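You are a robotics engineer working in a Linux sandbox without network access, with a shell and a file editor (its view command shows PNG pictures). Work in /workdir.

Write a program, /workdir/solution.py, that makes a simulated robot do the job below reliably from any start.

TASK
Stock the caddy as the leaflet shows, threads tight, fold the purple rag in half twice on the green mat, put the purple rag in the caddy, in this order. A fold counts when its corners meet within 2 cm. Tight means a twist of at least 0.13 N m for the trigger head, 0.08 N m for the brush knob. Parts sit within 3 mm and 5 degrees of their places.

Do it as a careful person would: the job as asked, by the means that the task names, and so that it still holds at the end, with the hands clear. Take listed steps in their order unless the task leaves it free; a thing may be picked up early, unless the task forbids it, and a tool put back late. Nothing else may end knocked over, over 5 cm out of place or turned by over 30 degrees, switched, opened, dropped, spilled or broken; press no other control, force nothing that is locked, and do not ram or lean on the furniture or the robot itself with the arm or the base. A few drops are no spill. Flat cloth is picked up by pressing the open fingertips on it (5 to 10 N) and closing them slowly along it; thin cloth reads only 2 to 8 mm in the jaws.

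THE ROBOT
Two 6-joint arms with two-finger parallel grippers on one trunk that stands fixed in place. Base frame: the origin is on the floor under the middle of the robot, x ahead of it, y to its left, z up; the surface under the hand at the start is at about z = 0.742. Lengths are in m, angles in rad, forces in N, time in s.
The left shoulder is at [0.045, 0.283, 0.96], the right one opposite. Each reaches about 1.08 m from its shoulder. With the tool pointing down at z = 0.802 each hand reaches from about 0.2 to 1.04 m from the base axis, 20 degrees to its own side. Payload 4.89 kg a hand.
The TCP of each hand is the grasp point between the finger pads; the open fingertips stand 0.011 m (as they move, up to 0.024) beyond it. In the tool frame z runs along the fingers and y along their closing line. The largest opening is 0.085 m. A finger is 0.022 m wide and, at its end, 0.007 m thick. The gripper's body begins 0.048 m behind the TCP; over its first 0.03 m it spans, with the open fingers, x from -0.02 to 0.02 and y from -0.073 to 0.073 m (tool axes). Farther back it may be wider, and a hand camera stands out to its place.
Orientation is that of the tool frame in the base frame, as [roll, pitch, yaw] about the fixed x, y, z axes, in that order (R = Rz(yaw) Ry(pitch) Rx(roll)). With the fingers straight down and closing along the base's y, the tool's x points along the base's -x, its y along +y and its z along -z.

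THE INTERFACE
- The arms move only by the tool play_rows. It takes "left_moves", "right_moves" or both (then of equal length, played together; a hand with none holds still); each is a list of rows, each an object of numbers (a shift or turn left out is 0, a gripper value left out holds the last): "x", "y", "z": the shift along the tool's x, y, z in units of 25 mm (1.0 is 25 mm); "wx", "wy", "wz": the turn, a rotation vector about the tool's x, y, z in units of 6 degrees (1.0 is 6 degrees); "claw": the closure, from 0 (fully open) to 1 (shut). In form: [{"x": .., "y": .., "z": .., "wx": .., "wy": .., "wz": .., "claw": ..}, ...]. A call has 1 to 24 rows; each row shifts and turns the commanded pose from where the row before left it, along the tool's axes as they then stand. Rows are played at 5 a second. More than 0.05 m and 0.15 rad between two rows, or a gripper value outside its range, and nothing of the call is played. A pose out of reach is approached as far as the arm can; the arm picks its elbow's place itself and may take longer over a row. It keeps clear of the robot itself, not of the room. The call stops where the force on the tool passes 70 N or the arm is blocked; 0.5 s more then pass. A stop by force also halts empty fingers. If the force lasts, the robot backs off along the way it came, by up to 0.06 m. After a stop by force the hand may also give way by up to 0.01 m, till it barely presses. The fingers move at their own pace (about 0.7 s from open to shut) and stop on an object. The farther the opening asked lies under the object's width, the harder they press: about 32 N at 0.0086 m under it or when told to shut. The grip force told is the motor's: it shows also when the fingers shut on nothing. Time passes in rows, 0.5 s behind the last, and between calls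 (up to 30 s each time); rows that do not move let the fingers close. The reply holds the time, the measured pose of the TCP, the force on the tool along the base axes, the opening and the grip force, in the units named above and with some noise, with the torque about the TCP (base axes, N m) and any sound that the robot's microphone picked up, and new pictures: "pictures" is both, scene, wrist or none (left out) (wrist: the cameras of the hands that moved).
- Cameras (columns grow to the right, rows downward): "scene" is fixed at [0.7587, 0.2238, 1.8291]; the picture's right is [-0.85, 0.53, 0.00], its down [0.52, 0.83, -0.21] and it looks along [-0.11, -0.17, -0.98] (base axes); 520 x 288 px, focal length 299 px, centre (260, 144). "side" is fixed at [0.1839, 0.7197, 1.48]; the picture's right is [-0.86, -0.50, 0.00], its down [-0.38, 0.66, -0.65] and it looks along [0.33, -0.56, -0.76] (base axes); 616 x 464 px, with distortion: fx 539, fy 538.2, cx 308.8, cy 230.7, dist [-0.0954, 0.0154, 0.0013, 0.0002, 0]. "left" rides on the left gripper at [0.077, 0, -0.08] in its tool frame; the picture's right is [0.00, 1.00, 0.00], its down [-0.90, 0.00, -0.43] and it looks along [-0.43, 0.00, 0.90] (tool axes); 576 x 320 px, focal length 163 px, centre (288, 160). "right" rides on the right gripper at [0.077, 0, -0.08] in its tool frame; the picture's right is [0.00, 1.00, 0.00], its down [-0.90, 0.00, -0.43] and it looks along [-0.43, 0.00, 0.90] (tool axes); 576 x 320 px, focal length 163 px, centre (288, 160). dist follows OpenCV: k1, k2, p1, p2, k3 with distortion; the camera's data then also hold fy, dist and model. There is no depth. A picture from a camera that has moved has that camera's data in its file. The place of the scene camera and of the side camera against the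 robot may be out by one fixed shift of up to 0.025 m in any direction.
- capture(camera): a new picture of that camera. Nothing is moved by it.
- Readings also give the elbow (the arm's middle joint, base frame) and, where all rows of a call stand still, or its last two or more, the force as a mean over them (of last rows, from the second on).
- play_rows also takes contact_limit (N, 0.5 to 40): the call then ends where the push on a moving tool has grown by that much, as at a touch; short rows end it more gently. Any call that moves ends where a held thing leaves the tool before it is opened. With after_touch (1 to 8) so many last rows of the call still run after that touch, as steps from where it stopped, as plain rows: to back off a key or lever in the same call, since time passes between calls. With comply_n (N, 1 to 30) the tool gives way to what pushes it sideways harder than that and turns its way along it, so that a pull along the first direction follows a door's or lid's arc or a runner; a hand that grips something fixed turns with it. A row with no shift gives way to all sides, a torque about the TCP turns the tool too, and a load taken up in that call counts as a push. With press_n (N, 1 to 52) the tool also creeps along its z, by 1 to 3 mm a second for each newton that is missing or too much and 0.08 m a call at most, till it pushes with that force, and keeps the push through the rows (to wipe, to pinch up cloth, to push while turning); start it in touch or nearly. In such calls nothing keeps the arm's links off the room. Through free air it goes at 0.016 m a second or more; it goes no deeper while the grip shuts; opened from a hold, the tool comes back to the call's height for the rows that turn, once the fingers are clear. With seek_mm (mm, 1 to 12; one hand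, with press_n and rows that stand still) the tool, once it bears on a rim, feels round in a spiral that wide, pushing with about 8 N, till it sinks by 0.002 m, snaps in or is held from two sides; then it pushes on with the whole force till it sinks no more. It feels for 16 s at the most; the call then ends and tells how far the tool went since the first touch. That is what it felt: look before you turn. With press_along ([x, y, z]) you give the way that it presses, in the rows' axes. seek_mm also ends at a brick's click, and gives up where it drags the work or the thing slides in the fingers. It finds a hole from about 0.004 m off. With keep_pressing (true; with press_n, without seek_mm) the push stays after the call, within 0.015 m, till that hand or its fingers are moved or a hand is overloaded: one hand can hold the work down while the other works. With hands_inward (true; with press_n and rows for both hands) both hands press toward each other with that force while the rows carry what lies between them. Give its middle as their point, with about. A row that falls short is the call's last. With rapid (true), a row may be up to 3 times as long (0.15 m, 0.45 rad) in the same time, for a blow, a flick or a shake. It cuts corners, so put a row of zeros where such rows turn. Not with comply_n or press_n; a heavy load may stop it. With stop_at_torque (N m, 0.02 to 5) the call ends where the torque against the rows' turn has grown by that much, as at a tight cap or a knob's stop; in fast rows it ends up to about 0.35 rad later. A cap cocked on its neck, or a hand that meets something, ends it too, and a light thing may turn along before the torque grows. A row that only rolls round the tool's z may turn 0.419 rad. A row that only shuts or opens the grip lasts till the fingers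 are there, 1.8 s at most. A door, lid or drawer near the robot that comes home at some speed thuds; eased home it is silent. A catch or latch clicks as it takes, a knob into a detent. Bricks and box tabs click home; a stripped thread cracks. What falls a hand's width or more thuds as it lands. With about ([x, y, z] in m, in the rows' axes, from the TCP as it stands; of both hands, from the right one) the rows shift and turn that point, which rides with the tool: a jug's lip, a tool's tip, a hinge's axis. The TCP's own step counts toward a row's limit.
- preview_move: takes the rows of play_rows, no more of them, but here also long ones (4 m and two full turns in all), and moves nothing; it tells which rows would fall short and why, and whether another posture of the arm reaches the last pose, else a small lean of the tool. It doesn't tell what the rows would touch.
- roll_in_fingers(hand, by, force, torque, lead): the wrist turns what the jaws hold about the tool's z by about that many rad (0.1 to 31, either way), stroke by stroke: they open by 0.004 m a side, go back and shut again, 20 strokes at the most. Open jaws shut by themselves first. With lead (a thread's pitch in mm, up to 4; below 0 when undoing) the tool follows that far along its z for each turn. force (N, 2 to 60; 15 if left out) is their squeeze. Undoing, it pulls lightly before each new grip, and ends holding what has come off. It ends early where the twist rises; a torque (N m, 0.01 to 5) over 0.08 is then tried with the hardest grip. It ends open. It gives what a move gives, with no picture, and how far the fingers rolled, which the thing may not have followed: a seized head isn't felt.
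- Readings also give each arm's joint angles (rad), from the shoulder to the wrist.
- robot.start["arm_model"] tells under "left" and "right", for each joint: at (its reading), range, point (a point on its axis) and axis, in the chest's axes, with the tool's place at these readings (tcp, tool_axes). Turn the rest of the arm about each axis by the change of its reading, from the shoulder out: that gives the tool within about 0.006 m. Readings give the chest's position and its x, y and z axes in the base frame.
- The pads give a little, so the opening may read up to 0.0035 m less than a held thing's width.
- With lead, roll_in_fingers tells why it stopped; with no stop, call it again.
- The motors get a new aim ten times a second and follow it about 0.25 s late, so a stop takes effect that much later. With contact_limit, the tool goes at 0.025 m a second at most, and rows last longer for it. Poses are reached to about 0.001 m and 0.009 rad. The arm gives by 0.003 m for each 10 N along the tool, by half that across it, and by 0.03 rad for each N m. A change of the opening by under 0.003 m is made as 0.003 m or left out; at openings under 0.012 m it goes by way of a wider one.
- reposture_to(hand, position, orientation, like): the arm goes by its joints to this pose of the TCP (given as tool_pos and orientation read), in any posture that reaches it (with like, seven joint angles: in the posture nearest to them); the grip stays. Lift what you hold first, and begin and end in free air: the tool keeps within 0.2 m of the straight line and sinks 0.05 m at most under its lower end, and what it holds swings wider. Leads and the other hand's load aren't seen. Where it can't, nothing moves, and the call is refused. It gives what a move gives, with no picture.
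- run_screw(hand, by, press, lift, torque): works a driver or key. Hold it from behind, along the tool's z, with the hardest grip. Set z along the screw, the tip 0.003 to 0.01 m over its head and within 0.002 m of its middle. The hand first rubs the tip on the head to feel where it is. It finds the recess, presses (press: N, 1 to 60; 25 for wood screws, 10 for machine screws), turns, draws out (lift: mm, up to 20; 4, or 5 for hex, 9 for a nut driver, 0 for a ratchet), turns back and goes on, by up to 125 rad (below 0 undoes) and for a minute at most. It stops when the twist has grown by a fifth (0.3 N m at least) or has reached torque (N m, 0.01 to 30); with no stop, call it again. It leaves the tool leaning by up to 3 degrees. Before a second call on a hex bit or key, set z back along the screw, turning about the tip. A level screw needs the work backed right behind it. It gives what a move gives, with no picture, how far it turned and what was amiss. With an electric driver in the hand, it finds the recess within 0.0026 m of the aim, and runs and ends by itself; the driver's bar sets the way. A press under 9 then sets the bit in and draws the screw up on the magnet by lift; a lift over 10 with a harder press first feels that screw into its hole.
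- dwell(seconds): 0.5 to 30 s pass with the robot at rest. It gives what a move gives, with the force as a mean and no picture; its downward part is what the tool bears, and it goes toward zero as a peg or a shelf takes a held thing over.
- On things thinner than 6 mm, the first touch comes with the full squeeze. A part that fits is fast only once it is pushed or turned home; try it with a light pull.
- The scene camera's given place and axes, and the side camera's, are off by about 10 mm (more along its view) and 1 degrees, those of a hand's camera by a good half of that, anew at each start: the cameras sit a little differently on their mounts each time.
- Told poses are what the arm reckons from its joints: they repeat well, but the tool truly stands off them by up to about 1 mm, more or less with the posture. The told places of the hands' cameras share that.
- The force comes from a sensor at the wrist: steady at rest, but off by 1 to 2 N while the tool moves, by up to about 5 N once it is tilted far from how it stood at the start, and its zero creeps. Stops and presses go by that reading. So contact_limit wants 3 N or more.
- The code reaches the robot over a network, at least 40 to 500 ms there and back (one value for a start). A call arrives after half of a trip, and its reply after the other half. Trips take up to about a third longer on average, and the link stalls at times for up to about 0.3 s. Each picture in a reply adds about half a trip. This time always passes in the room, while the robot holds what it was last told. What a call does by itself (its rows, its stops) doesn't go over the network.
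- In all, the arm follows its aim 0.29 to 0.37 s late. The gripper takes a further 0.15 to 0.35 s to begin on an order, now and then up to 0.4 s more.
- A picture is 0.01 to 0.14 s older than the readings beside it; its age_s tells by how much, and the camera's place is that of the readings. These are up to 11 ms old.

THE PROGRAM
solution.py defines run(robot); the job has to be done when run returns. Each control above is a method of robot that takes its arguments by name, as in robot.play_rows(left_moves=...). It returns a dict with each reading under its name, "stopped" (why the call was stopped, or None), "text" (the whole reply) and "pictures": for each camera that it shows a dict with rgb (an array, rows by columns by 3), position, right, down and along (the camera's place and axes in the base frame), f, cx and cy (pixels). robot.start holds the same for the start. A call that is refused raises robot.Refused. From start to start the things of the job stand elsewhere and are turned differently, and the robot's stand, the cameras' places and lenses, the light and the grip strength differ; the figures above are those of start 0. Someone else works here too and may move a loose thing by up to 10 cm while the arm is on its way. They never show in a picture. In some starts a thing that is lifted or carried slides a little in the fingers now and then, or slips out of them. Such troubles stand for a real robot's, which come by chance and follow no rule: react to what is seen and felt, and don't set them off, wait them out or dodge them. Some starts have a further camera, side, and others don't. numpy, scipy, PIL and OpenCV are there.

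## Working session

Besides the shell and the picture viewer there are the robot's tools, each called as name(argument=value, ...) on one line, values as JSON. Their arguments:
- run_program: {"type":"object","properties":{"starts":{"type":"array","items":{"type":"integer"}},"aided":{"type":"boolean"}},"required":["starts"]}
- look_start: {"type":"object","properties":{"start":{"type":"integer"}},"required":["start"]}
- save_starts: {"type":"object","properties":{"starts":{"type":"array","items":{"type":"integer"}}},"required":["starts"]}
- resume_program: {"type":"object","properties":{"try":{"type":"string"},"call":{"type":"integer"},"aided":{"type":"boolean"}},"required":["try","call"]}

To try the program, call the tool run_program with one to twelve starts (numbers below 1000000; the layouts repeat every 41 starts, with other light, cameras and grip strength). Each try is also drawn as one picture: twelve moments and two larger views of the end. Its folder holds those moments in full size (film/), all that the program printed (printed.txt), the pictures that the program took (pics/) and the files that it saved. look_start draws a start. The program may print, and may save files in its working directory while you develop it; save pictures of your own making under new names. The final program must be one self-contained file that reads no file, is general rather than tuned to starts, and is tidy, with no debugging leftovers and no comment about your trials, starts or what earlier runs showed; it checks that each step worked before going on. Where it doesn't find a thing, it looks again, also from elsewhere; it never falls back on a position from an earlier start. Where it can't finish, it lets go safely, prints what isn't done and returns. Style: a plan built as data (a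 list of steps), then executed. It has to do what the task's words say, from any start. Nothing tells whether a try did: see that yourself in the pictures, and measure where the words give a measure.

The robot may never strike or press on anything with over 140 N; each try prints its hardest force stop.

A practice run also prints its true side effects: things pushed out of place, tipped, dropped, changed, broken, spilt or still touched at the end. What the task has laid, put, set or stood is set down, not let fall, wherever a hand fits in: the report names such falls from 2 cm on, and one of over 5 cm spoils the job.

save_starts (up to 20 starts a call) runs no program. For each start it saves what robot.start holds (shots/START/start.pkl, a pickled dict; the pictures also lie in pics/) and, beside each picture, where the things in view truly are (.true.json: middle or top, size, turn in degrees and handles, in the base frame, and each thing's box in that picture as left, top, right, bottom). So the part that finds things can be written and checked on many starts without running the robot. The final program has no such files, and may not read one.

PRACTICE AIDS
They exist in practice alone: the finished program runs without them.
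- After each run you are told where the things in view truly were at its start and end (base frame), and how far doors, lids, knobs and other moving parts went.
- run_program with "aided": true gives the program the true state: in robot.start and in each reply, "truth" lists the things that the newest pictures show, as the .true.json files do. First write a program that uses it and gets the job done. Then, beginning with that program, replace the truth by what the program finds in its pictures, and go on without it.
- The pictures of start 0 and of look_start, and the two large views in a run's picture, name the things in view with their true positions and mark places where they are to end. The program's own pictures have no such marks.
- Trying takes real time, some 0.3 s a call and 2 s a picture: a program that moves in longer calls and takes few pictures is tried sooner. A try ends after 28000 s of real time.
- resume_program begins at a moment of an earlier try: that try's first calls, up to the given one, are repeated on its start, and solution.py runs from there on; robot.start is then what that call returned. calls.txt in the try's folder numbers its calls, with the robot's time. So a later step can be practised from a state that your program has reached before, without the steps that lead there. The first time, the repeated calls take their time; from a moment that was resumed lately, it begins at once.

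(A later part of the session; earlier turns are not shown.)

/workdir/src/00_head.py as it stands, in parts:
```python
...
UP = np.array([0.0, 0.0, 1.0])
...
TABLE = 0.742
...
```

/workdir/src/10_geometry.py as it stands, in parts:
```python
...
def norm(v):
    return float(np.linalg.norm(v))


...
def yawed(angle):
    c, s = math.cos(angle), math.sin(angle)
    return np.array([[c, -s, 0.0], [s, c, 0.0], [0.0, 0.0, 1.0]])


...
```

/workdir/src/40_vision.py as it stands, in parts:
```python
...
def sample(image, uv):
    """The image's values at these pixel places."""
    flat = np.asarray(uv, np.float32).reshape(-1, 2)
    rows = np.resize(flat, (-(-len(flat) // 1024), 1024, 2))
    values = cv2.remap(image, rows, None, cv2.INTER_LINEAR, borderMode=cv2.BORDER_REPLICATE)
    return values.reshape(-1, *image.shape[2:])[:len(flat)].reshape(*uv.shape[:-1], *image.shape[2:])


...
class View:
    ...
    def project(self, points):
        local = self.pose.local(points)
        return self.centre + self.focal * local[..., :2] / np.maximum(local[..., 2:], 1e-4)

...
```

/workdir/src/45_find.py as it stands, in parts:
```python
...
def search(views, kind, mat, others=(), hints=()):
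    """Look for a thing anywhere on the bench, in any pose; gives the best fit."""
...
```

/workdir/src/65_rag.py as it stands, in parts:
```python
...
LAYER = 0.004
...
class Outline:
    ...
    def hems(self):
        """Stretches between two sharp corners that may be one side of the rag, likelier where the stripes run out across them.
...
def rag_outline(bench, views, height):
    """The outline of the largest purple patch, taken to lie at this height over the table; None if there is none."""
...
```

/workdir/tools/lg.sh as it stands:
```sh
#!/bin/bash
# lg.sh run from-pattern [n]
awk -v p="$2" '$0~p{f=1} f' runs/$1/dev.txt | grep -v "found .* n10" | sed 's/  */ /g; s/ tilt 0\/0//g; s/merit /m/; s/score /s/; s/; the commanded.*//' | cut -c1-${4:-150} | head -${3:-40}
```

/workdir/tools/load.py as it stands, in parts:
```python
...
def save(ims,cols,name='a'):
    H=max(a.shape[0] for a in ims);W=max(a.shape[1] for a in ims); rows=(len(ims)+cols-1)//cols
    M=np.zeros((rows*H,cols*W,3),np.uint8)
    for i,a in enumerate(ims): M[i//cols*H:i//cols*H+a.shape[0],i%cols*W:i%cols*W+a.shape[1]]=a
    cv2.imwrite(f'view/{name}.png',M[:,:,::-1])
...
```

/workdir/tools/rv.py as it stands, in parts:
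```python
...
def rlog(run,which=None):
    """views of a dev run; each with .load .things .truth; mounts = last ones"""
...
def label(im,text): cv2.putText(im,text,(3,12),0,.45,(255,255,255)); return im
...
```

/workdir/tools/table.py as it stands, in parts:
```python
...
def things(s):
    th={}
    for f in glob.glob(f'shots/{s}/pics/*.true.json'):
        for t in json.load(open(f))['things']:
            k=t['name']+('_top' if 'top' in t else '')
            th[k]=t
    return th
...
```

```bash
cd /workdir; export OMP_NUM_THREADS=1 OPENBLAS_NUM_THREADS=1; cat tools/load.py | head -30; cat > tools/t30.py <<'EOF'
# pinch geometry: first spread of each run, rectified, with fingers drawn
exec(open('tools/rv.py').read().split("if __name__")[0])
import re
ims=[]
for run in sorted(glob.glob(sys.argv[1])):
    L=open(run+'/dev.txt').read().split('\n'); n=0
    for k,l in enumerate(L):
        m=re.search(r'v(\d+) spread .* left tw(-?\d+).* at \[\s*(\S+)\s+(\S+?)\s*\] right tw(-?\d+).* at \[\s*(\S+)\s+(\S+?)\s*\]',l)
        if not m: continue
        n+=1
        if n>int(sys.argv[2]): break
        i=int(m[1]); b,V=rlog(run,[i-1,i]); views=[V[i-1],V[i]]
        class B: pass
        bench=B(); bench.mat=V[i].mat; bench.others=lambda: list(V[i].things.values())
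        rag=rag_outline(bench,views,LAYER); hems=sorted(rag.hems(),key=lambda h:-h[0])
        C=np.array(V[i].truth['purple rag']['own_corners'])
        res=[re.search(r'pinch (\w+) w (\S+) dz (\S+)',x) for x in L[k+1:k+6]]; res={r[1]:r[2]+'/'+r[3] for r in res[::-1] if r}
        for side,p,tw in (('left',(m[3],m[4]),m[2]),('right',(m[6],m[7]),m[5])):
            p=np.array([float(p[0]),float(p[1]),TABLE]); point,along=min((e for h in hems[:5] for e in h[1]),key=lambda e:norm(e[0]-p)+1e-9)
            v=views[side=='right']; N=200; S=2.2; h=N/2/S/1000; c=point
            g=np.stack(np.meshgrid(c[1]-np.linspace(-h,h,N),c[0]-np.linspace(-h,h,N),[0.746]),-1)[:,:,0][...,[1,0,2]]
            im=np.ascontiguousarray(sample(v.rgb,v.project(g))); px=lambda P:(N/2-(np.array(P)-c)[...,1::-1]*1000*S).astype(np.int32)
            cv2.polylines(im,[px(rag.points)],True,(0,255,255),1)
            a=yawed(-math.radians(int(tw)))@along; n_=np.cross(UP,a)
            for s in (1,-1): cv2.polylines(im,[px([point+a*u+n_*s*w for u,w in((-.011,.0175),(.011,.0175),(.011,.0245),(-.011,.0245))])],True,(255,255,255),1)
            for j,u in enumerate(px(C)): cv2.circle(im,tuple(map(int,u)),3,(255,255,0),1)
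            ims.append(label(im,run[-3:]+side[0]+' '+res.get(side,'-')))
save(ims,8)
EOF
python tools/t30.py 'runs/026_*' 1
```

```text
import sys,glob,pickle,os,time
os.chdir('/workdir')
for f in sorted(glob.glob('src/*.py')): exec(compile(open(f).read(),f,'exec'))
np.set_printoptions(precision=4,suppress=True,linewidth=200)
sys.path.insert(0,'tools')
class Rb: pass
def replay(run,tags=None):
    d=pickle.load(open(f'{run}/log.pkl','rb')); r=Rb(); r.start=d['start']; b=Body(r); pics=r.start['pictures']
    b.first=[View(pics[a.side],a) for a in b.arms]+[View(pics['scene'])] if 'scene' in pics else []; out=[]
    for i,e in enumerate(d['items']):
        if tags and e['tag'] not in tags and i not in tags: continue
        b.readings.update(e['readings']); pic=e['pic']
        if 'jpg' in pic: pic['rgb']=cv2.imdecode(pic['jpg'],1)
        v=View(pic,getattr(b,e['side'])); v.tag=e['tag']; v.rgb=pic['rgb']; v.truth=e.get('truth'); v.n=i; v.item=e; v.tool=v.arm.pose; out.append(v)
    return b,out,d['items'][-1].get('truth')
PAL=dict(mat=(40,90,50),grey=(160,160,160),beige=(220,210,170),blue=(40,90,220),purple=(170,60,220),wood=(130,90,30),amber=(255,190,90),orange=(255,100,0),red=(220,0,40),green=(0,255,80),dark=(20,20,20),white=(255,255,255),unseen=(60,0,0))
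def labelimg(v): return np.array([PAL[c] for c in COLOURS],np.uint8)[v.labels]
def overlay(v,sightings,centre=None,half=60,sc=4,labels=False,base=None):
    im=base if base is not None else labelimg(v) if labels else v.rgb
    c=v.project(centre) if centre is not None else v.centre
    hw,hh=(half,half) if np.isscalar(half) else half
    M=np.array([[sc,0,sc*(hw-c[0])],[0,sc,sc*(hh-c[1])]],float)
    o=cv2.warpAffine(im,M,(int(2*hw*sc),int(2*hh*sc)),flags=cv2.INTER_CUBIC)
    for s in sightings:
        _,uv,_=edge_samples(v,s,sightings)
        for u in uv@M[:,:2].T+M[:,2]: cv2.circle(o,tuple((u*8).round().astype(int).tolist()),6,(255,255,0),-1,cv2.LINE_AA,3)
    return o
def save(ims,cols,name='a'):
    H=max(a.shape[0] for a in ims);W=max(a.shape[1] for a in ims); rows=(len(ims)+cols-1)//cols
    M=np.zeros((rows*H,cols*W,3),np.uint8)
```

View /workdir/view/a.png

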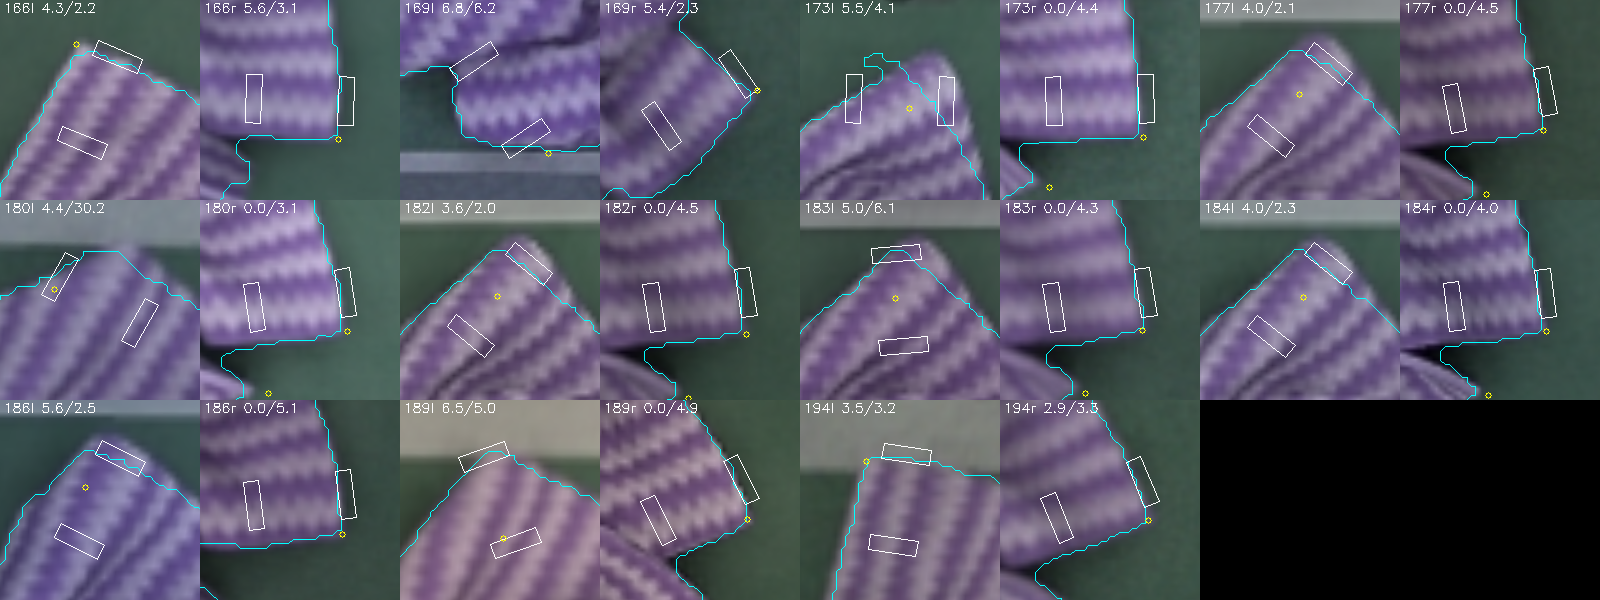

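```bash
cd /workdir; cat src/60_stock.py
```

```text
# ---------------------------------------------------------------- stocking the caddy

PICKS = 5
LAST_BIT = 1.0


@dataclass
class Thread:
    """A right-handed thread: its length, the turn in degrees that takes it home, and a twist at which it is surely tight."""
    length: float
    degrees: float
    twist: float


@dataclass
class Stock:
    """A step of the leaflet: a part, and where its foot ends in the caddy.

    Rims are the heights above that end at which it can land if it is off its line, the highest first.
    A sleeve goes over its seat and not into it.
    """
    kind: Kind
    foot: tuple
    rims: tuple
    sleeve: bool = False
    thread: Thread = None

    def __str__(self):
        return f"{'screw on' if self.thread else 'put in'} the {self.kind.name}"

    @property
    def place(self):
        return Pose(self.foot)

    @property
    def entry(self):
        return self.rims[0]

    def twists(self):
        """The turns about its axis with which the part may be set in, so that it ends as the leaflet shows."""
        return [Pose(R=yawed(math.radians(self.thread.degrees))) @ twist if self.thread else twist for twist in self.kind.alike()]

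    def is_lodged(self, bench):
        """Whether the part was last seen in its seat, or on its thread."""
        pose = (bench.things[caddy].pose @ self.place).inverse() @ bench.things[self.kind].pose
        return norm(pose.p[:2]) < 0.005 and pose.tilt < 0.12 and abs(pose.p[2]) < 0.004 + (self.thread.length if self.thread else 0.0)

    def do(self, bench):
        bench.examine(self.kind)
        if self.thread or not self.is_lodged(bench):
            self.fit_in(bench)
        place = Pose(self.foot, yawed((bench.things[caddy].pose.inverse() @ bench.things[self.kind].pose).yaw))
        if not bench.is_seated(self.kind, place):
            raise Trouble(f"the {self.kind.name} isn't at its place")
        bench.seated[self.kind] = place

    def fit_in(self, bench):
        """Take the part to its seat, by way of the table where it has to be stood up or handed on, and drive it home."""
        for _ in range(PICKS):
            carry, lodged = choose_carry(bench, self), self.is_lodged(bench)
            trace("carry", carry)  #D
            arm = carry.arm
            if take(bench, self.kind, carry):
                if carry.home:
                    break
                set_down(bench, arm, carry.end)
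            bench.examine(self.kind)
        else:
            raise Trouble(f"the {self.kind.name} doesn't come within reach of its place")
        if not lodged:
            insert(bench, arm, self, bring_over(bench, arm, self, carry.end))
        if self.thread:
            arm.load.origin = None
            tighten(bench, arm, self, carry.grip, lodged)
        let_go(bench, arm)

    def recover(self, bench):
        """Put down what is still held, and see afresh where everything is."""
        free_hands(bench)
        bench.things.setdefault(self.kind, Sighting(self.kind.shape, bench.things[caddy].pose @ self.place))
        bench.take_stock(bench.tour())


def take(bench, kind, carry):
    """Come up to a part, see that it is still there, and grip it."""
    arm, grip = carry.arm, carry.grip
    bench.body.park(bench.body.other(arm))
    arm.set_opening(grip.opening)
    goal, known = carry.start @ grip.pose, bench.things[kind].pose
    overlap = carry.start(kind.shape.vertices)[:, 2].max() - goal(gripper_shape(grip.opening).vertices)[:, 2].min()
    before = arm.kin.pulled_in(goal.shifted(goal.axis * (overlap + 0.012) / goal.axis[2]))
    arm.travel(before)
    if not bench.shows(arm.look(), kind):
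        if kind.gap(bench.examine(kind).pose, known) > 0.005:
            return False
        bench.body.park(bench.body.other(arm))
        arm.travel(before)
    asked = max(0.0, grip.width - kind.squeeze)
    least = max(grip.width - 0.005, asked + 0.0012)
    if arm.move(goal, step=0.005, contact_limit=6):
        arm.set_opening(asked)
    trace("take", (goal.local(arm.pose.p) * 1000).round(1), arm.opening, grip.width)  #D
    if not least < arm.opening < grip.width + 0.003:
        bench.misses.append(goal)
        arm.set_opening(grip.opening)
        arm.move(before, step=0.02)
        return False
    held = grip.pose.inverse().shifted(-goal.local(arm.pose.p) * [1, 0, 1])
    arm.load = Load(kind.name, least - 0.0005, kind, held, carry.start)
    del bench.things[kind]
    return True


def let_go(bench, arm):
    """Note where the part is, open a little, and draw the fingers back along themselves."""
    kind = arm.load.kind
    bench.things[kind], arm.load = Sighting(kind.shape, arm.held), None
    arm.set_opening(arm.opening + RELEASE + 0.002)
    arm.move(arm.kin.pulled_in(arm.pose.shifted(-0.04 * arm.pose.axis)), step=0.02)


def set_down(bench, arm, end):
    """Set the held part down at this pose, till it is felt to rest there."""
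    arm.travel(arm.holding(end.raised(0.018)))
    arm.move(arm.holding(end.raised(-0.008)), step=0.003, contact_limit=4)
    trace("set down at", round((arm.held.p[2] - end.p[2]) * 1000, 1))  #D
    let_go(bench, arm)


def free_hands(bench):
    """Put a held part back where it came from, or leave it on its thread; lay held cloth down."""
    for arm in bench.body.arms:
        if arm.load and arm.load.origin:
            set_down(bench, arm, arm.load.origin)
        elif arm.load and arm.load.kind:
            let_go(bench, arm)
        elif arm.load:
            drape(bench, arm)


def bring_over(bench, arm, step, end):
    """Bring the held part over its seat, and see that the caddy hasn't moved; gives the part's pose when home."""
    place = bench.things[caddy].pose.inverse() @ end
    for _ in range(3):
        end = bench.things[caddy].pose @ place
        if not arm.kin.reaches(arm.holding(end.raised(step.entry + 0.016))):
            break
        arm.travel(arm.holding(end.raised(step.entry + 0.016)))
        view = arm.look()
        trace("in hand", arm)  #D
        if not bench.caddy_moved(view.without_load()):
            return end
    raise Trouble("the caddy has been moved")


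def insert(bench, arm, step, end):
    """Lower the held part into its seat; where it lands on a rim, feel on which side, and try again a little off that."""
    thread = step.thread.length if step.thread else 0.0
    bottom, enough = end.p[2] + thread, min(step.rims[-1] - thread - 0.0015, 0.006)
    slow_at = np.array([thread, *step.rims]) + end.p[2]
    random, down = np.random.default_rng(len(bench.misses)), (-arm.pose.R[2]).tolist()
    arm.rest(3)
    free_force, free_moment = arm.force, arm.moment
    for _ in range(16):
        heights = [arm.held.p[2]]
        while heights[-1] > bottom - 0.004:
            heights.append(heights[-1] - (0.0018 if abs(slow_at - heights[-1]).min() < 0.006 else 0.0045))
        arm.play(arm.rows([arm.pose.raised(height - heights[0]) for height in heights[1:]]), contact_limit=4)
        trace("  peck left %.1f" % ((arm.held.p[2] - bottom) * 1000), "at", (end.local(arm.held.p) * 1000).round(1)[:2])  #D
        if arm.held.p[2] - bottom < enough:
            return
        arm.rest(8, press_n=6, press_along=down)
        force = arm.force - free_force
        moment = arm.moment - free_moment - np.cross(arm.held.p - arm.pose.p, force)
        trace("     press left %.1f" % ((arm.held.p[2] - bottom) * 1000), force.round(1), "rim", (np.cross(UP, moment) / max(force[2], 1) @ end.R * 1000).round(0)[:2], arm.opening)  #D
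        if force[2] > 2:
            aside = (0.0011 if step.sleeve else -0.0011) * unit(np.cross(UP, moment)) + 0.0004 * random.normal(size=3) * [1, 1, 0]
            arm.move(arm.pose.raised(0.004), arm.pose.raised(0.004).shifted(aside))
    bench.misses.append(arm.pose)
    if step.kind.closed_end:
        # It may be meeting its seat with the closed end.
        arm.load.pose, arm.load.origin = (pose @ end_for_end(step.kind.shape) for pose in (arm.load.pose, arm.load.origin))
    raise Trouble(f"the {step.kind.name} doesn't go into its place")


def screwing(arm, angles):
    """The rows that turn the held part clockwise about the vertical, through these angles from where it is."""
    return arm.rows([arm.pose.turned(yawed(-angle), arm.held.p) for angle in angles])


def holds_against(arm, twist):
    """Turn on by small steps, and tell whether the part comes to hold against this twist, or nearly so while the fingers slide."""
    most, row = 0.0, screwing(arm, [0.0125])
    for _ in range(14):
        arm.play(row)
        most = max(most, (arm.moment - np.cross(arm.held.p - arm.pose.p, arm.force))[2])
        if most >= twist:
            break
    trace("    firm", _, most)  #D
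    return most >= 0.78 * twist


def tighten(bench, arm, step, grip, begun):
    """Screw the held part down, stroke by stroke and slowly toward the end, till the twist tells that it is tight."""
    thread, room, begin, tool = step.thread, Room(bench, step.kind), arm.held, arm.pose
    home = (bench.things[caddy].pose @ step.place).p[2]
    whole, down = math.radians(thread.degrees), (-tool.R[2]).tolist()
    ahead, behind = (room.clear_arc(arm, (tool @ grip.pose.inverse()).at_height(home), grip, way) for way in (1, -1))
    stroke = math.pi if step.kind.symmetry else min(ahead + behind, 4.0)
    trace("arc", ahead, behind)  #D
    if not 0.4 < stroke <= ahead + behind:
        raise Trouble(f"there is no room to turn the {step.kind.name}")
    angle = total = 0.0
    for _ in range(int((whole + 2 * math.pi) / stroke) + 4):
        before, angles = arm.pose, [0.0]
        while angles[-1] < ahead - angle:
            angles.append(min(ahead - angle, angles[-1] + (0.04 if begun or total + angles[-1] > whole - LAST_BIT else 0.14)))
        ran = len(angles) < 2 or arm.play(screwing(arm, angles[1:]), press_n=4, press_along=down, stop_at_torque=0.6 * thread.twist)
        trace("  stroke", ran, "total %.0f" % math.degrees(total + (before.yaw - arm.pose.yaw + 0.5) % (2 * math.pi) - 0.5), "z %.1f" % ((arm.held.p[2] - TABLE) * 1000), arm.force, arm.moment, arm.opening)  #D
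        if (not ran or total > whole) and holds_against(arm, thread.twist):
            return
        gone = (before.yaw - arm.pose.yaw + 0.5) % (2 * math.pi) - 0.5
        angle, total = angle + gone, total + gone
        if ran:
            angle -= stroke
            sunk = min(begin.p[2] - home, thread.length * total / whole)
            take_anew(arm, [tool.turned(yawed(-angle - part * stroke), begin.p).raised(-sunk) for part in (0.75, 0.5, 0.25, 0)])
    raise Trouble(f"the {step.kind.name} doesn't get tight")


def take_anew(arm, way):
    """Open, go back this way for a new stroke, and grip again; the fingers pass over a part that isn't round."""
    load, part, arm.load = arm.load, arm.held, None
    lift = 0.03 if load.kind.symmetry else 0.0
    arm.set_opening(arm.opening + RELEASE + 0.002)
    arm.move(*(pose.raised(lift) for pose in (arm.pose, *way)))
    if lift and not arm.move(way[-1], step=0.005, contact_limit=8):
        raise Trouble(f"the fingers didn't get round the {load.name}")
    arm.set_opening(0)
    load.pose, arm.load = Pose(load.pose.p, arm.pose.R.T @ part.R), load
```

```bash
cd /workdir; cat src/55_planner.py src/50_bench.py
```

```text
# ---------------------------------------------------------------- choosing grips

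STEEPEST = math.radians(62)
RELEASE = 0.008


class Room:
    """The obstacles round a hand, as points; each is drawn down to the table, since the hand comes from above."""

    def __init__(self, bench, kind=None):
        points = np.vstack([thing.pose(thing.shape.surface) for thing in bench.others(kind)])
        points = np.vstack([points - UP * down for down in np.arange(0, 0.2, 0.012)])
        points = points[points[:, 2] > TABLE]
        self.known = points[np.unique(np.rint(points / [0.003, 0.003, 0.008]), axis=0, return_index=True)[1]]
        self.kind, self.clutter, self.mat, self.misses = kind, bench.clutter, bench.mat, bench.misses

    def gaps(self, pose, opening):
        """How far each piece of the hand stays from the known things, and from the clutter."""
        hand = gripper_shape(opening)
        low, high = hand.vertices.min(0) - 0.025, hand.vertices.max(0) + 0.025
        for points in (self.known, self.clutter):
            local = pose.local(points)
            local = local[((local > low) & (local < high)).all(1)]
            yield np.array([solid.gap(local) for solid in hand.solids])

    def cost(self, arm, pose, grip, opening, rise):
        """How awkward a grip is with the thing at this pose, and the way up from there; infinite if it can't be had."""
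        tool = pose @ grip.pose
        slant = math.pi - tool.tilt
        if slant > STEEPEST or tool(gripper_shape(grip.width).vertices)[:, 2].min() < TABLE + 1.5 * MM:
            return math.inf
        if not (arm.kin.reaches(tool) and arm.kin.reaches(tool.raised(rise))):
            return math.inf
        known, clutter = self.gaps(tool, opening)
        if known.min() < MM:
            return math.inf
        cost = (1 / (1 + np.maximum(np.r_[known, clutter], 0) / 0.006) ** 2).sum() - 300 * np.minimum(clutter, 0).sum()
        cost += 2 * sum(norm(miss.p - tool.p) < 0.02 and miss.axis @ tool.axis > 0.98 for miss in self.misses)
        for back in (0.03, 0.06) if slant > 0.3 else ():
            known, clutter = self.gaps(tool.shifted(-back * tool.axis), opening)
            cost += 200 * np.maximum(0.004 - np.r_[known, clutter], 0).max()
        # Near the end of its reach the arm can't rise straight.
        for lift in (0.07, 0.1, 0.13, 0.16, 0.19):
            above = arm.kin.pulled_in(tool.raised(lift))
            drawn = (above.p - tool.p) * [1, 1, 0]
            if norm(drawn) > 0.002:
                points = pose.raised(lift).shifted(drawn).local(self.known)
                if min(*next(self.gaps(above, opening)), *(solid.gap(points) for solid in self.kind.shape.solids)) < 0.003:
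                    return math.inf
                cost += 10 * norm(drawn)
        return cost + 1.5 * slant ** 2 + 0.02 * arm.kin.solve(tool)[1] ** 2

    def easiest(self, arm, poses, grip, opening, rise=0.05):
        """Of these poses of the thing, the one at which the grip costs least: (cost, pose)."""
        return min(((self.cost(arm, pose, grip, opening, rise), pose) for pose in poses), key=lambda item: item[0])

    def clear_arc(self, arm, pose, grip, way):
        """How far the hand can turn the thing at this pose, clockwise (way 1) or back (way -1)."""
        for angle in np.arange(0.1, 6, 0.1):
            tool = pose.turned(yawed(-way * angle), pose.p) @ grip.pose
            if not arm.kin.reaches(tool) or min(map(min, self.gaps(tool, grip.width + RELEASE + 0.002))) < 0.004:
                break
        return angle - 0.1

    def free_spots(self, arms, count=3):
        """Places on the mat, within these arms' reach, that lie farthest from everything."""
        spots = self.mat(plan_grid(np.arange(-0.14, 0.15, 0.02), np.arange(-0.38, 0.39, 0.02), 0.0)).reshape(-1, 3)
        spots = np.array([spot for spot in spots if all(arm.kin.solve(Pose(spot + UP * 0.2, fingers_down()))[0] > 0.02 for arm in arms)])
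        free = cKDTree(np.vstack([self.known, self.clutter])[:, :2]).query(spots[:, :2])[0]
        chosen = []
        for spot in spots[np.argsort(-free)]:
            if all(norm(spot - other) > 0.06 for other in chosen):
                chosen.append(spot)
        return [Pose(spot).at_height(TABLE) for spot in chosen[:count]]


@dataclass
class Carry:
    """A way to move a thing: by which arm and grip, from which pose to which, and whether that is its seat."""
    cost: float
    arm: Arm
    grip: Grip
    start: Pose
    end: Pose
    home: bool


def levelled(kind, pose):
    """The same pose of a round thing, turned about its axis so that its y lies level."""
    if kind.symmetry or pose.tilt < 0.05:
        return pose
    y = unit(np.cross(UP, pose.axis))
    return Pose(pose.p, np.c_[np.cross(y, pose.axis), y, pose.axis])


def resting(kind, spot, R):
    """The thing with this orientation on a spot of the table, turned every way about the vertical."""
    shape = kind.shape
    pose = Pose(spot.p - R @ shape.middle, R).at_height(TABLE - (shape.vertices @ R[2]).min())
    return [pose.turned(yawed(yaw), spot.p) for yaw in np.radians(np.arange(0, 360, 20))]


def choose_carry(bench, seat):
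    """The best way to take a part to its seat or, failing that, to a place and pose from which it can get there."""
    kind, room = seat.kind, Room(bench, seat.kind)
    starts = [levelled(kind, bench.things[kind].pose) @ twist for twist in kind.alike()]
    picks = []
    for arm, grip in itertools.product(bench.body.arms, kind.grips):
        cost, start = room.easiest(arm, starts, grip, grip.opening)
        picks += [(cost + 0.3 * grip.rank, arm, grip, start)] if cost < math.inf else []
    picks.sort(key=lambda pick: pick[0])
    home = bench.things[caddy].pose @ seat.place

    def seated(arm, grip):
        if seat.thread and (grip.rank or grip.pose.axis[2] > (-0.999 if kind.symmetry else -0.85)):
            return []
        return starts if seat.is_lodged(bench) else [home @ twist for twist in seat.twists()]

    @functools.cache
    def spots(arm):
        return room.free_spots({arm, bench.body.nearest(home.p)})

    def standing(arm, grip):
        return [pose for spot in spots(arm) for pose in resting(kind, spot, np.eye(3))] if kind is not tube else []

    def lying(arm, grip):
        across = grip.pose.R[:, 1]
        ups = [sign * np.cross(UP, across) for sign in (-1, 1)]
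        up = min(ups, key=lambda up: up @ grip.pose.axis)
        poses = [pose for spot in spots(arm) for pose in resting(kind, spot, np.array([UP, np.cross(up, UP), up]))]
        return [pose for pose in poses if pose.axis @ unit(arm.kin.shoulder - pose.p) > 0.6]

    for ends in (seated,) if seat.is_lodged(bench) else (seated, standing, lying):
        best = None
        for cost, arm, grip, start in picks:
            if best and cost > best.cost or cost > picks[0][0] + 3:
                break
            poses = ends(arm, grip)
            if poses:
                more, end = room.easiest(arm, poses, grip, grip.width + RELEASE, seat.entry + 0.02 if ends is seated else 0.05)
                if ends is seated and seat.thread and more < math.inf:
                    stroke = sum(room.clear_arc(arm, end, grip, way) for way in (1, -1))
                    more += 4 / stroke if stroke > (math.pi if kind.symmetry else 0.6) else math.inf
                if cost + more < (best.cost if best else math.inf):
                    best = Carry(cost + more, arm, grip, start, end, ends is seated)
        if best:
            return best
    raise Trouble(f"no hand can get at the {kind.name}")


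# ---------------------------------------------------------------- what is known of the bench

# Where the left and the right hand look from: x and y from the middle of the mat, and the camera's bearing.
SURVEY = (((-0.08, 0.14, 0), (-0.08, -0.42, 0)), ((0.14, 0.16, 100), (0.14, -0.42, -100)), ((0.17, 0.46, 155), (0.12, -0.12, -155)),
          ((0.02, 0.52, -120), (0.02, -0.1, 120)), ((-0.12, 0.45, -30), (-0.12, -0.15, 30)))
IN_PLACE = (0.002, 0.002, 0.002, 0.02, 0.02, 0.02)
IN_SEAT = (0.003, 0.003, 0.003, 0.05, 0.05, 0.1)


class Bench:
    """The mat, each thing as last seen, the parts seated in the caddy, the clutter, grips that missed, and the rag's folds."""

    def __init__(self, body):
        self.body, self.things, self.seated, self.misses, self.folds = body, {}, {}, [], []
        self.mat = self.clutter = self.rag = None

    def others(self, kind=None):
        return [thing for other, thing in self.things.items() if other is not kind]

    def note(self, kind, sighting):
        """Keep a sighting; doubtful ones in the same space are dropped, and the seated parts go with the caddy."""
        for other in PARTS:
            rival = self.things.get(other)
            if rival and not kind.flat and rival.merit < min(SURE, sighting.merit):
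                if (kind.shape.depth(sighting.pose.local(rival.pose(other.shape.skin))) < -0.002).mean() > 0.03:
                    del self.things[other]
        self.things[kind] = sighting
        for part, place in self.seated.items():
            self.things[part] = Sighting(part.shape, self.things[caddy].pose @ place)

    def tour(self, lift=0.0):
        """Pictures of the whole bench, by both hands, from all round."""
        views = []
        for stops in SURVEY:
            goals = {}
            for arm, (x, y, facing) in zip(self.body.arms, stops):
                pose = arm.kin.pulled_in(Pose(self.mat([x, y, 0.32 + lift]), fingers_down(math.radians(facing))), 0.015)
                goals[arm] = pose if arm.kin.reaches(pose) else arm.kin.upright(pose.p, arm.kin.solve(pose)[1] * 0.9)
            self.body.travel(goals)
            views += [arm.look() for arm in self.body.arms]
        return views

    def calibrate(self):
        """Find the mat and the caddy, and with them how the cameras sit on the hands; then find all else."""
        arms, pictures = self.body.arms, self.body.robot.start["pictures"]
        first = [View(pictures[arm.side], arm) for arm in arms] + [View(pictures["scene"])]
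        self.mat = locate_flat(first, green_mat, range(-20, 21, 4))
        views = self.tour()
        mat = Sighting(MAT, self.mat)
        fit(views, [mat], (12, 8, 5), by_colour=True, arms=arms)
        box = self.recognise(views, caddy)
        fit(views, [mat, box], (6, 4), by_colour=True, arms=arms)
        box = best_fit(views, caddy, [box.pose])
        fit(views, [mat, box], arms=arms)
        self.mat = mat.pose
        self.take_stock(views)
        if self.things[caddy].merit < LIKELY:
            raise Trouble("the caddy is not to be seen")
        fit(views, [mat, *(thing for thing in self.things.values() if thing.merit > SURE)], (2, 1.5, 1.5), arms=arms)
        self.clutter = clutter(views, self.mat, self.others())
        self.rag = rag_outline(self, views, LAYER)

    def recognise(self, views, kind):
        """The best fit of a thing to these views, wherever it is."""
        hints = [self.things[kind].pose] if kind in self.things else []
        if kind.flat:
            return best_fit(views, kind, [*hints, locate_flat(views, kind, range(0, 180, 4))], self.others(kind))
        if kind is tube and rack in self.things:
            hints.append(self.things[rack].pose @ TUBE_HOLDER)
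        best = search(views, kind, self.mat, self.others(kind), hints)
        if kind.ends_alike and hints and kind.gap(best.pose @ end_for_end(kind.shape), hints[0]) < 0.02:
            best.pose = best.pose @ end_for_end(kind.shape)
        return best

    def take_stock(self, views):
        """Find all loose things that these views don't show where they were."""
        for kind in (caddy, rack, *PARTS):
            if kind not in self.seated:
                found = refine(views, kind, self.things[kind].pose, self.others(kind)) if kind in self.things else None
                if not found or found.merit < SURE:
                    found = self.recognise(views, kind)
                if found.merit > LIKELY or kind is caddy:
                    self.note(kind, found)
                else:
                    self.things.pop(kind, None)

    def handiest(self, point):
        """The arm that is over this point already, else the one whose shoulder is nearer to it."""
        over = [arm for arm in self.body.arms if norm((arm.pose.p - point)[:2]) < 0.08]
        return over[0] if over else self.body.nearest(point)

    def look_round(self, arm, point):
        """Three pictures from round a point, with the hand above everything."""
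        self.body.park(self.body.other(arm))
        views, first = [], math.copysign(2.0, arm.roll)
        for roll in (first, 0.0, -first):
            over = arm.aloft(arm.kin.upright(point, roll))
            arm.travel(arm.kin.upright(over([0.02, 0, 0]), roll))
            views.append(arm.look().without_load())
        return views

    def examine(self, kind):
        """Find a thing afresh from close by; if it isn't there, look over the whole bench for it."""
        for attempt in range(4):
            if kind in self.things:
                point = self.things[kind].middle
                found = self.recognise(self.look_round(self.handiest(point), point), kind)
                if found.merit > SURE - 0.04 * attempt:
                    self.note(kind, found)
                    if norm(found.middle - point) < 0.06:
                        return found
                    continue
            self.take_stock(self.tour(-0.025 * (attempt % 3)))
        raise Trouble(f"the {kind.name} is not to be found")

    def shows(self, view, kind):
        """Whether this one picture bears out the pose of a part."""
        known = self.things[kind].pose
        here = refine([view], kind, known, self.others(kind), (2, 1.5), IN_PLACE)
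        return here.score > 0.48 and kind.gap(here.pose, known) < 0.005

    def caddy_moved(self, view):
        """Whether this picture shows the caddy elsewhere than it was; if so, that is noted."""
        known = self.things[caddy].pose
        here = refine([view], caddy, known, self.others(caddy), (2, 1.5))
        found = max(here, self.recognise([view], caddy), key=lambda sighting: sighting.score - 0.05 * (sighting is not here))
        moved = found.merit > LIKELY and caddy.gap(found.pose, known) > 0.004
        if moved:
            self.note(caddy, found)
        return moved

    def see_caddy(self, point):
        """Find the caddy afresh in pictures from round a point of it; gives the pictures."""
        views = self.look_round(self.handiest(point), point)
        box = self.recognise(views, caddy)
        if box.merit > LIKELY:
            self.note(caddy, box)
        return views

    def is_seated(self, kind, place):
        """Look at the caddy from close by, and tell whether this part sits at its place in it."""
        views = self.see_caddy(self.things[caddy].pose(place.p))
        wanted = self.things[caddy].pose @ place
        found = refine(views, kind, wanted, self.others(kind), play=IN_SEAT)
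        self.things[kind] = found
        return found.merit > LIKELY and kind.gap(found.pose, wanted) < 0.005


class Survey:
    """The first step: find the mat and all that stands on and round it."""

    def __str__(self):
        return "look over the bench"

    def do(self, bench):
        bench.calibrate()

    def recover(self, bench):
        for arm in bench.body.arms:
            arm.mount = Pose()
        bench.things.clear()
```

```bash
cd /workdir; tools/lg.sh 026_start183 "screw on the trigger" 70 170 | grep -v "peck\|stroke" | cut -d' ' -f1,3-
```

```text
 #65 v25 ===== screw on the trigger head
 #71 v28 found trigger head n3 m0.64 [0.889 0.069 0.775] tilt 0 err [-0.7 -0.8 -0.2]
 #71 v28 carry left cost 1.99 rank 0 slant 14>14 home False [0.908 0.071 0.742] [ 0.625 -0.263 0.742]
 #74 v29 check trigger head n1 m0.14 s0.12/139 gap 0.3 [-0.2 -0.2 -0.2] err [ 8.1 -74. 8.6] tilt 0/105
 #80 v32 found trigger head n3 m0.72 [0.881 0.14 0.758] tilt 101 err [-1.2 -0.8 1. ] tilt 101/100
 #86 v35 found trigger head n3 m0.72 [0.881 0.14 0.758] tilt 101 err [-1.1 -0.8 1.3] tilt 101/100
 #92 v38 found trigger head n3 m0.72 [0.881 0.14 0.758] tilt 100 err [-1.4 -1.1 1.4] tilt 100/100
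 #92 v38 carry left cost 2.15 rank 1 slant 10>0 home False [0.884 0.103 0.765] [ 0.647 -0.258 0.759]
 #95 v39 check trigger head n1 m0.58 s0.59/188 gap 1.4 [ 0.4 -0.3 -1. ] err [-0.9 -1.4 0.3] tilt 100/100
 #97 v39 take [ 0.1 0.3 -0. ] 0.0338 0.0338
 #99 v39 set down at 1.4
 #107 v42 found trigger head n3 m0.70 [ 0.606 -0.248 0.758] tilt 101 err [-0.7 -2.3 0.8] tilt 101/100
 #107 v42 carry left cost 2.03 rank 1 slant 11>0 home False [ 0.643 -0.255 0.764] [ 0.647 -0.258 0.759]
 #110 v43 check trigger head n1 m0.59 s0.62/189 gap 1.6 [ 1. -0.1 -0.9] err [ 0.3 -2.4 -0. ] tilt 100/100
 #112 v43 take [ 0.3 -0.5 -0.4] 0.0338 0.0338
 #114 v43 set down at 0.6
 #122 v46 found trigger head n3 m0.70 [ 0.608 -0.249 0.758] tilt 101 err [-0.1 -2. 1.2] tilt 101/100
 #122 v46 carry left cost 2.04 rank 1 slant 11>0 home False [ 0.645 -0.256 0.764] [ 0.647 -0.258 0.759]
 #125 v47 check trigger head n1 m0.58 s0.62/188 gap 2.0 [ 1.1 -0.4 -1.1] err [ 0.9 -2.4 0.1] tilt 101/100
 #127 v47 take [-0.6 -0. -0.8] 0.0338 0.0338
 #129 v47 set down at 0.9
 #137 v50 found trigger head n3 m0.70 [ 0.608 -0.249 0.759] tilt 101 err [-0.2 -1.7 1.7] tilt 101/100
 #137 v50 carry left cost 2.03 rank 1 slant 11>0 home False [ 0.645 -0.256 0.765] [ 0.647 -0.258 0.759]
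 #140 v51 check trigger head n1 m0.58 s0.63/188 gap 1.6 [ 0.7 0.3 -1.1] err [ 0.5 -1.4 0.6] tilt 100/100
 #142 v51 take [-0.8 -0.2 0.1] 0.0338 0.0338
 #144 v51 set down at 1.7
 #152 v54 found trigger head n3 m0.72 [ 0.608 -0.248 0.758] tilt 101 err [ 0.1 -2.1 0.8] tilt 101/100
 #152 v54 TROUBLE the trigger head doesn't come within reach of its place
 #152 v54 ===== screw on the trigger head
 #175 v67 found trigger head n3 m0.69 [ 0.608 -0.248 0.761] tilt 101 err [-0.1 -1.6 4. ] tilt 101/100
 #175 v67 carry left cost 2.06 rank 1 slant 12>0 home False [ 0.645 -0.255 0.766] [ 0.647 -0.258 0.759]
 #180 v68 check trigger head n1 m0.57 s0.58/189 gap 2.5 [ 0.7 -0.3 -2.1] err [ 0.5 -1.9 1.9] tilt 101/100
 #182 v68 take [ 0.2 -0.4 0.3] 0.0335 0.0338
 #184 v68 set down at 3.0
 #192 v71 found trigger head n3 m0.71 [ 0.609 -0.248 0.758] tilt 101 err [-0.1 -2. 1.1] tilt 101/100
 #192 v71 carry left cost 2.03 rank 1 slant 11>0 home False [ 0.645 -0.256 0.765] [ 0.647 -0.258 0.759]
 #195 v72 check trigger head n1 m0.59 s0.65/189 gap 1.9 [ 0.9 -0.2 -1.1] err [ 0.8 -2.2 0. ] tilt 101/100
 #197 v72 take [-0.2 0.2 -0.2] 0.0338 0.0338
 #199 v72 set down at 1.9
 #207 v75 found trigger head n3 m0.71 [ 0.608 -0.249 0.758] tilt 101 err [-0.3 -1.9 1.3] tilt 101/100
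 #207 v75 carry left cost 2.03 rank 1 slant 11>0 home False [ 0.645 -0.255 0.764] [ 0.647 -0.258 0.759]
 #210 v76 check trigger head n1 m0.59 s0.63/189 gap 1.9 [ 1.1 -0.1 -1. ] err [ 0.8 -2. 0.2] tilt 100/100
 #212 v76 take [-0.1 1. 0.5] 0.0338 0.0338
 #214 v76 set down at 0.8
 #222 v79 found trigger head n3 m0.71 [ 0.608 -0.249 0.758] tilt 101 err [-1.1 -2.4 1. ] tilt 101/100
 #222 v79 carry left cost 2.04 rank 1 slant 11>0 home False [ 0.644 -0.257 0.764] [ 0.647 -0.258 0.759]
 #225 v80 check trigger head n1 m0.57 s0.62/189 gap 1.8 [ 1.2 -0.1 -0.7] err [ 0.1 -2.5 0.2] tilt 101/100
 #227 v80 take [-0.5 0.3 -1. ] 0.0338 0.0338
 #229 v80 set down at 1.0
 #237 v83 found trigger head n3 m0.70 [ 0.608 -0.249 0.759] tilt 101 err [-0.5 -1.8 1.6] tilt 101/100
 #237 v83 carry left cost 2.03 rank 1 slant 11>0 home False [ 0.644 -0.256 0.765] [ 0.647 -0.258 0.759]
 #240 v84 check trigger head n1 m0.58 s0.62/189 gap 1.7 [ 0.8 0.2 -1. ] err [ 0.4 -1.6 0.6] tilt 100/100
 #242 v84 take [-0.2 -0.1 0. ] 0.0338 0.0338
 #244 v84 set down at 1.7
 #252 v87 found trigger head n3 m0.71 [ 0.608 -0.249 0.758] tilt 101 err [ 0.2 -1.8 1.2] tilt 101/100
 #252 v87 TROUBLE the trigger head doesn't come within reach of its place
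 #252 v87 ===== screw on the trigger head
 #275 v100 found trigger head n3 m0.70 [ 0.608 -0.248 0.76 ] tilt 102 err [ 0. -1.2 3.4] tilt 102/100
 #275 v100 carry left cost 2.06 rank 1 slant 12>0 home False [ 0.645 -0.255 0.767] [ 0.647 -0.258 0.759]
 #280 v101 check trigger head n1 m0.59 s0.62/189 gap 2.2 [ 0.6 -0.2 -1.7] err [ 0.7 -1.4 1.7] tilt 101/100
 #282 v101 take [-0.1 0.7 -0.3] 0.0335 0.0338
 #284 v101 set down at 3.8
 #292 v104 found trigger head n3 m0.70 [ 0.608 -0.248 0.758] tilt 101 err [-0.7 -1.5 1.2] tilt 101/100
 #292 v104 carry left cost 2.04 rank 1 slant 11>0 home False [ 0.645 -0.255 0.764] [ 0.647 -0.258 0.759]
 #295 v105 check trigger head n1 m0.58 s0.62/188 gap 2.0 [ 1.3 -0.2 -1. ] err [ 0.6 -1.8 0.2] tilt 100/100
 #297 v105 take [ 0.3 -0.1 -0.4] 0.0338 0.0338
 #298 v105 STOPPED stopped in row 5 (left hand): the held thing left the tool
 #298 v105 TROUBLE the trigger head slipped from the left hand
 #298 v105 ===== screw on the trigger head
 #321 v118 found trigger head n3 m0.64 [ 0.64 -0.255 0.778] tilt 175 err [-0.1 -1. 2.6] tilt 175/174
```

```bash
cd /workdir; cat src/42_kinds.py; cat src/35_models.py
```

```text
# ---------------------------------------------------------------- kinds of things

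def likeness_table():
    """How far a pixel of one colour (column) speaks for a surface of another (row)."""
    table = np.eye(len(COLOURS))
    for surface, pixel, worth in (("grey", "grey", 0.5), ("green", "mat", 0.3), ("amber", "wood", 0.4), ("wood", "amber", 0.5),
                                  ("orange", "amber", 0.4), ("grey", "amber", 0.4), ("grey", "beige", 0.2)):
        table[COLOURS.index(surface), COLOURS.index(pixel)] = worth
    return table


LIKENESS = likeness_table()


def end_for_end(shape):
    return Pose(UP * shape.height, turn([math.pi, 0, 0]))


def half_turn(shape):
    return Pose(2 * shape.middle * [1, 1, 0], yawed(math.pi))


@dataclass
class Hold:
    """Where the pads may close on a thing, in mm: the height on its axis and its width there.

    The fingertips pass the axis by beyond, and leave a gap on each side on the way in.
    Facings are turns about the axis, in degrees; at 0 the jaws close along the thing's y.
    """
    height: float
    width: float
    beyond: float
    gap: float = 10
    facings: tuple = (0,)


@dataclass(eq=False)
class Grip:
    """A pose of the tool in a thing's frame, with the thing's width there and the opening for the way in."""
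    pose: Pose
    width: float
    opening: float
    rank: int


@dataclass(eq=False)
class Kind:
    """A thing of the job: its shape, the colours that give it away, and how it may be held.

    Symmetry counts the turns about its axis that leave it alike (0: round). Twins are poses that are
    easily taken for its own. A flat thing always lies as it should. Holds are listed best first.
    Its ends may look alike even though one of them is closed. The jaws are told to close by squeeze under its width.
    """
    name: str
    shape: Shape
    telling: tuple
    symmetry: int = 0
    holds: tuple = ()
    twins: tuple = ()
    flat: bool = False
    ends_alike: bool = False
    closed_end: bool = False
    squeeze: float = FULL_OPENING

    def __post_init__(self):
        shape, random = self.shape, np.random.default_rng(0)
        bare = shape.depth(shape.skin + 0.5 * MM * shape.skin_normals) > 0
        each = 60 // len(shape.solids)
        self.probes = np.concatenate([random.permutation(np.flatnonzero(bare & (shape.skin_owner == i)))[:each]
                                      for i in range(len(shape.solids))])
        looks = np.array([colour_table(*solid.colours) for solid in shape.solids])[shape.skin_owner[self.probes]]
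        self.looks = np.clip(looks @ LIKENESS, 0, 1)

    def grips(self):
        """All the grips that its holds allow, with the fingers slanting to its axis by steps of 15 degrees."""
        grips = []
        for rank, hold in enumerate(self.holds):
            width, opening = hold.width * MM, min(FULL_OPENING, (hold.width + 2 * hold.gap) * MM)
            for facing, slant in itertools.product(np.radians(hold.facings), np.radians(np.arange(-150, 151, 15))):
                R = yawed(facing) @ turn([0, slant, 0]) @ fingers_down()
                pose = Pose(UP * hold.height * MM + R[:, 2] * (hold.beyond * MM - finger_reach(width)), R)
                points = np.vstack([pose.local(self.shape.surface) + UP * back for back in (0, 0.015, 0.03)])
                if gripper_shape(opening).depth(points).min() > MM:
                    grips.append(Grip(pose, width, opening, rank))
        return grips

    def alike(self, steps=24):
        """The turns about its axis that change nothing."""
        count = self.symmetry or steps
        return [Pose(R=yawed(2 * math.pi * i / count)) for i in range(count)]

    def gap(self, a, b):
        """About how far its parts lie apart between two poses."""
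        ends = np.array([[0, 0, 0], [0, 0, self.shape.height]])
        spin = abs(wrap((a.inverse() @ b).yaw, 2 * math.pi / self.symmetry)) if self.symmetry else 0
        return max(np.linalg.norm(a(ends) - b(ends), axis=1).max(), spin * self.shape.radius / 2)


green_mat = Kind("green mat", MAT, ("mat",), 2, flat=True)
caddy = Kind("caddy", CADDY, ("blue",), 1, twins=(half_turn(CADDY),), flat=True)
rack = Kind("rack", RACK, ("wood",), 1, twins=(half_turn(RACK),), flat=True)
bottle = Kind("bottle", BOTTLE, ("green",), 4, (Hold(78, 48.4, 12), Hold(40, 48.4, 12)))
tube = Kind("dip tube", TUBE, ("white",), 0, (Hold(124.5, 24.8, 3),), (end_for_end(TUBE),))
trigger = Kind("trigger head", TRIGGER, ("green", "white"), 1,
               (Hold(55, 18, 8, facings=(0, 180)), Hold(16, 33.8, 6, 4, range(0, 360, 10))))
brush = Kind("brush", BRUSH, ("wood",), 2, (Hold(20, 69, 0, 8), Hold(17, 69, -8, 8), Hold(24, 35.2, 6, facings=(90,))),
             (end_for_end(BRUSH),))
knob = Kind("brush knob", KNOB, ("red",), 0, (Hold(17, 27.7, 7, 8), Hold(12.6, 27.7, 5, 8)), ends_alike=True, closed_end=True)
handle = Kind("roller handle", HANDLE, ("orange",), 0, (Hold(136, 23.6, 11), Hold(108, 23.6, 11), Hold(20, 20.8, 10)), (end_for_end(HANDLE),))
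roll = Kind("lint roll", ROLL, ("white", "amber", "wood"), 0, (Hold(62, 39.1, 12), Hold(38, 39.1, 10)), ends_alike=True, squeeze=0.005)
cover = Kind("roll cover", COVER, ("amber",), 0, (Hold(62, 46.1, 12), Hold(38, 46.1, 10)), ends_alike=True, closed_end=True, squeeze=0.0045)
PARTS = (bottle, handle, cover, brush, knob, tube, trigger, roll)

# ---------------------------------------------------------------- the things of the job (sizes in mm)

MAT = Shape(block(400, 900, -2, 0, colours=("mat",), spacing=12))
BLUE = {"colours": ("blue",), "spacing": 4}
CADDY = Shape(
    block(194.3, 200.3, 0, 5, (0, -42), **BLUE), block(200.5, 85, 0, 5, (0, 103), **BLUE),
    *(block(3.6, 207.5, 0, 28, (x, -42), **BLUE) for x in (-98.95, 98.95)),
    *(block(201.5, 3.6, 0, 28, (0, y), **BLUE) for y in (-143.95, 59.95)),
    block(57.7, 57.7, 5, 42.5, (-66, 101.2), wall=3.6, **BLUE), block(44, 78, 5, 18, (4.8, 101.2), wall=3.4, **BLUE),
    rod(30.2, 5, 48, (70, 101.2), bore=22.1, **BLUE))


GREEN, ORANGE, WOOD = ({"colours": (name,)} for name in ("green", "orange", "wood"))
GREY = {"colours": ("white", "grey")}
BOTTLE = Shape(
    Solid(rounded_square(48.4, 9, 0), rounded_square(48.4, 9, 91), ring(14, 114, 16), creases=False, **GREEN),
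    rod(25.6, 114, 128, bore=18.8, **GREEN))
TUBE = Shape(rod(6.4, 0, 120, **GREY), rod(24.8, 120, 128, **GREY))
BRUSH = Shape(block(34.5, 68.5, 0, 17, colours=("dark", "wood")), block(35.2, 69, 17, 33.2, creases=False, **WOOD),
              rod(5, 33.2, 46, **GREY))
KNOB = Shape(rod(27.7, 0, 25.2, colours=("red",)))
HANDLE = Shape(rod(20.8, 0, 76, **ORANGE), rod(40.3, 76, 80, **ORANGE), rod(23.6, 80, 150.5, **ORANGE))
ROLL = Shape(rod(39.1, 0.3, 75.9, **GREY), rod(26.8, -0.3, 76.5, colours=("amber", "wood")))
COVER = Shape(rod(46.1, 0, 76.3, colours=("amber", "orange")))
RACK = Shape(block(280, 48, 0, 8, spacing=6, **WOOD), rod(21, 8, 63, (-100, 0), **WOOD), rod(21, 8, 16, **WOOD),
             rod(32, 8, 40, (110, 0), bore=22, **WOOD))
TUBE_HOLDER = Pose([-0.1, 0, 0.008])
TRIGGER = Shape(
    rod(33.8, 0, 25, **GREY), rod(20.1, 25, 47.5, **GREY),
    slab([(15.3, 47), (-12, 46), (-45.3, 51), (-45.3, 62.8), (-20, 65.5), (15.3, 63)], 16.8, creases=False, **GREY),
    slab([(-45.3, 51), (-55, 51), (-55, 61.3), (-45.3, 61.3)], 11.2, creases=False, **GREEN),
    slab([(-34.5, 47), (-26, 47), (-37.8, 13.3), (-41.4, 14.3)], 10.2, creases=False, **GREEN))
```

```bash
cd /workdir; cat tools/t22.py; export OMP_NUM_THREADS=1 OPENBLAS_NUM_THREADS=1; python tools/rv.py 2 all 026_start183:29,42,41,56
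```

```text
exec(open('tools/rv.py').read().split("if __name__")[0])
def one(a):
    run,i=a.split(':'); d=pickle.load(open(f'runs/{run}/log.pkl','rb')); i=int(i)%len(d['items']); b,V=rlog(run,[i]); bench=Bench(b); v=V[i]; bench.mat=v.mat; bench.things=v.things; bench.clutter=b.clutter; out=[a]
    for step in PLAN[1:9]:
        t0=time.time(); line=step.kind.name.split()[-1]
        if step.kind in bench.things and not step.is_lodged(bench):
          for i in range(4):
            try: c=choose_carry(bench,step)
            except Trouble as e: line+=' FAIL'; break
            T0,T1=c.start@c.grip.pose,c.end@c.grip.pose
            line+=' %s%.1f r%d %d>%d'%(c.arm.side[0].upper(),c.cost,c.grip.rank,round(180-math.degrees(T0.tilt)),round(180-math.degrees(T1.tilt)))
            if c.home and step.thread: r=Room(bench,step.kind); line+=' arc%.1f'%sum(r.clear_arc(c.arm,c.end,c.grip,w) for w in (1,-1))
            bench.things[step.kind]=Sighting(step.kind.shape,c.end)
            if c.home: break
          out.append(line+' (%.0fs)'%(time.time()-t0))
        bench.seated[step.kind]=step.place; bench.note(caddy,bench.things[caddy])
    return ' | '.join(out)
from multiprocessing import Pool
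for l in Pool(2).map(one,sys.argv[1:],1): print(l)
```

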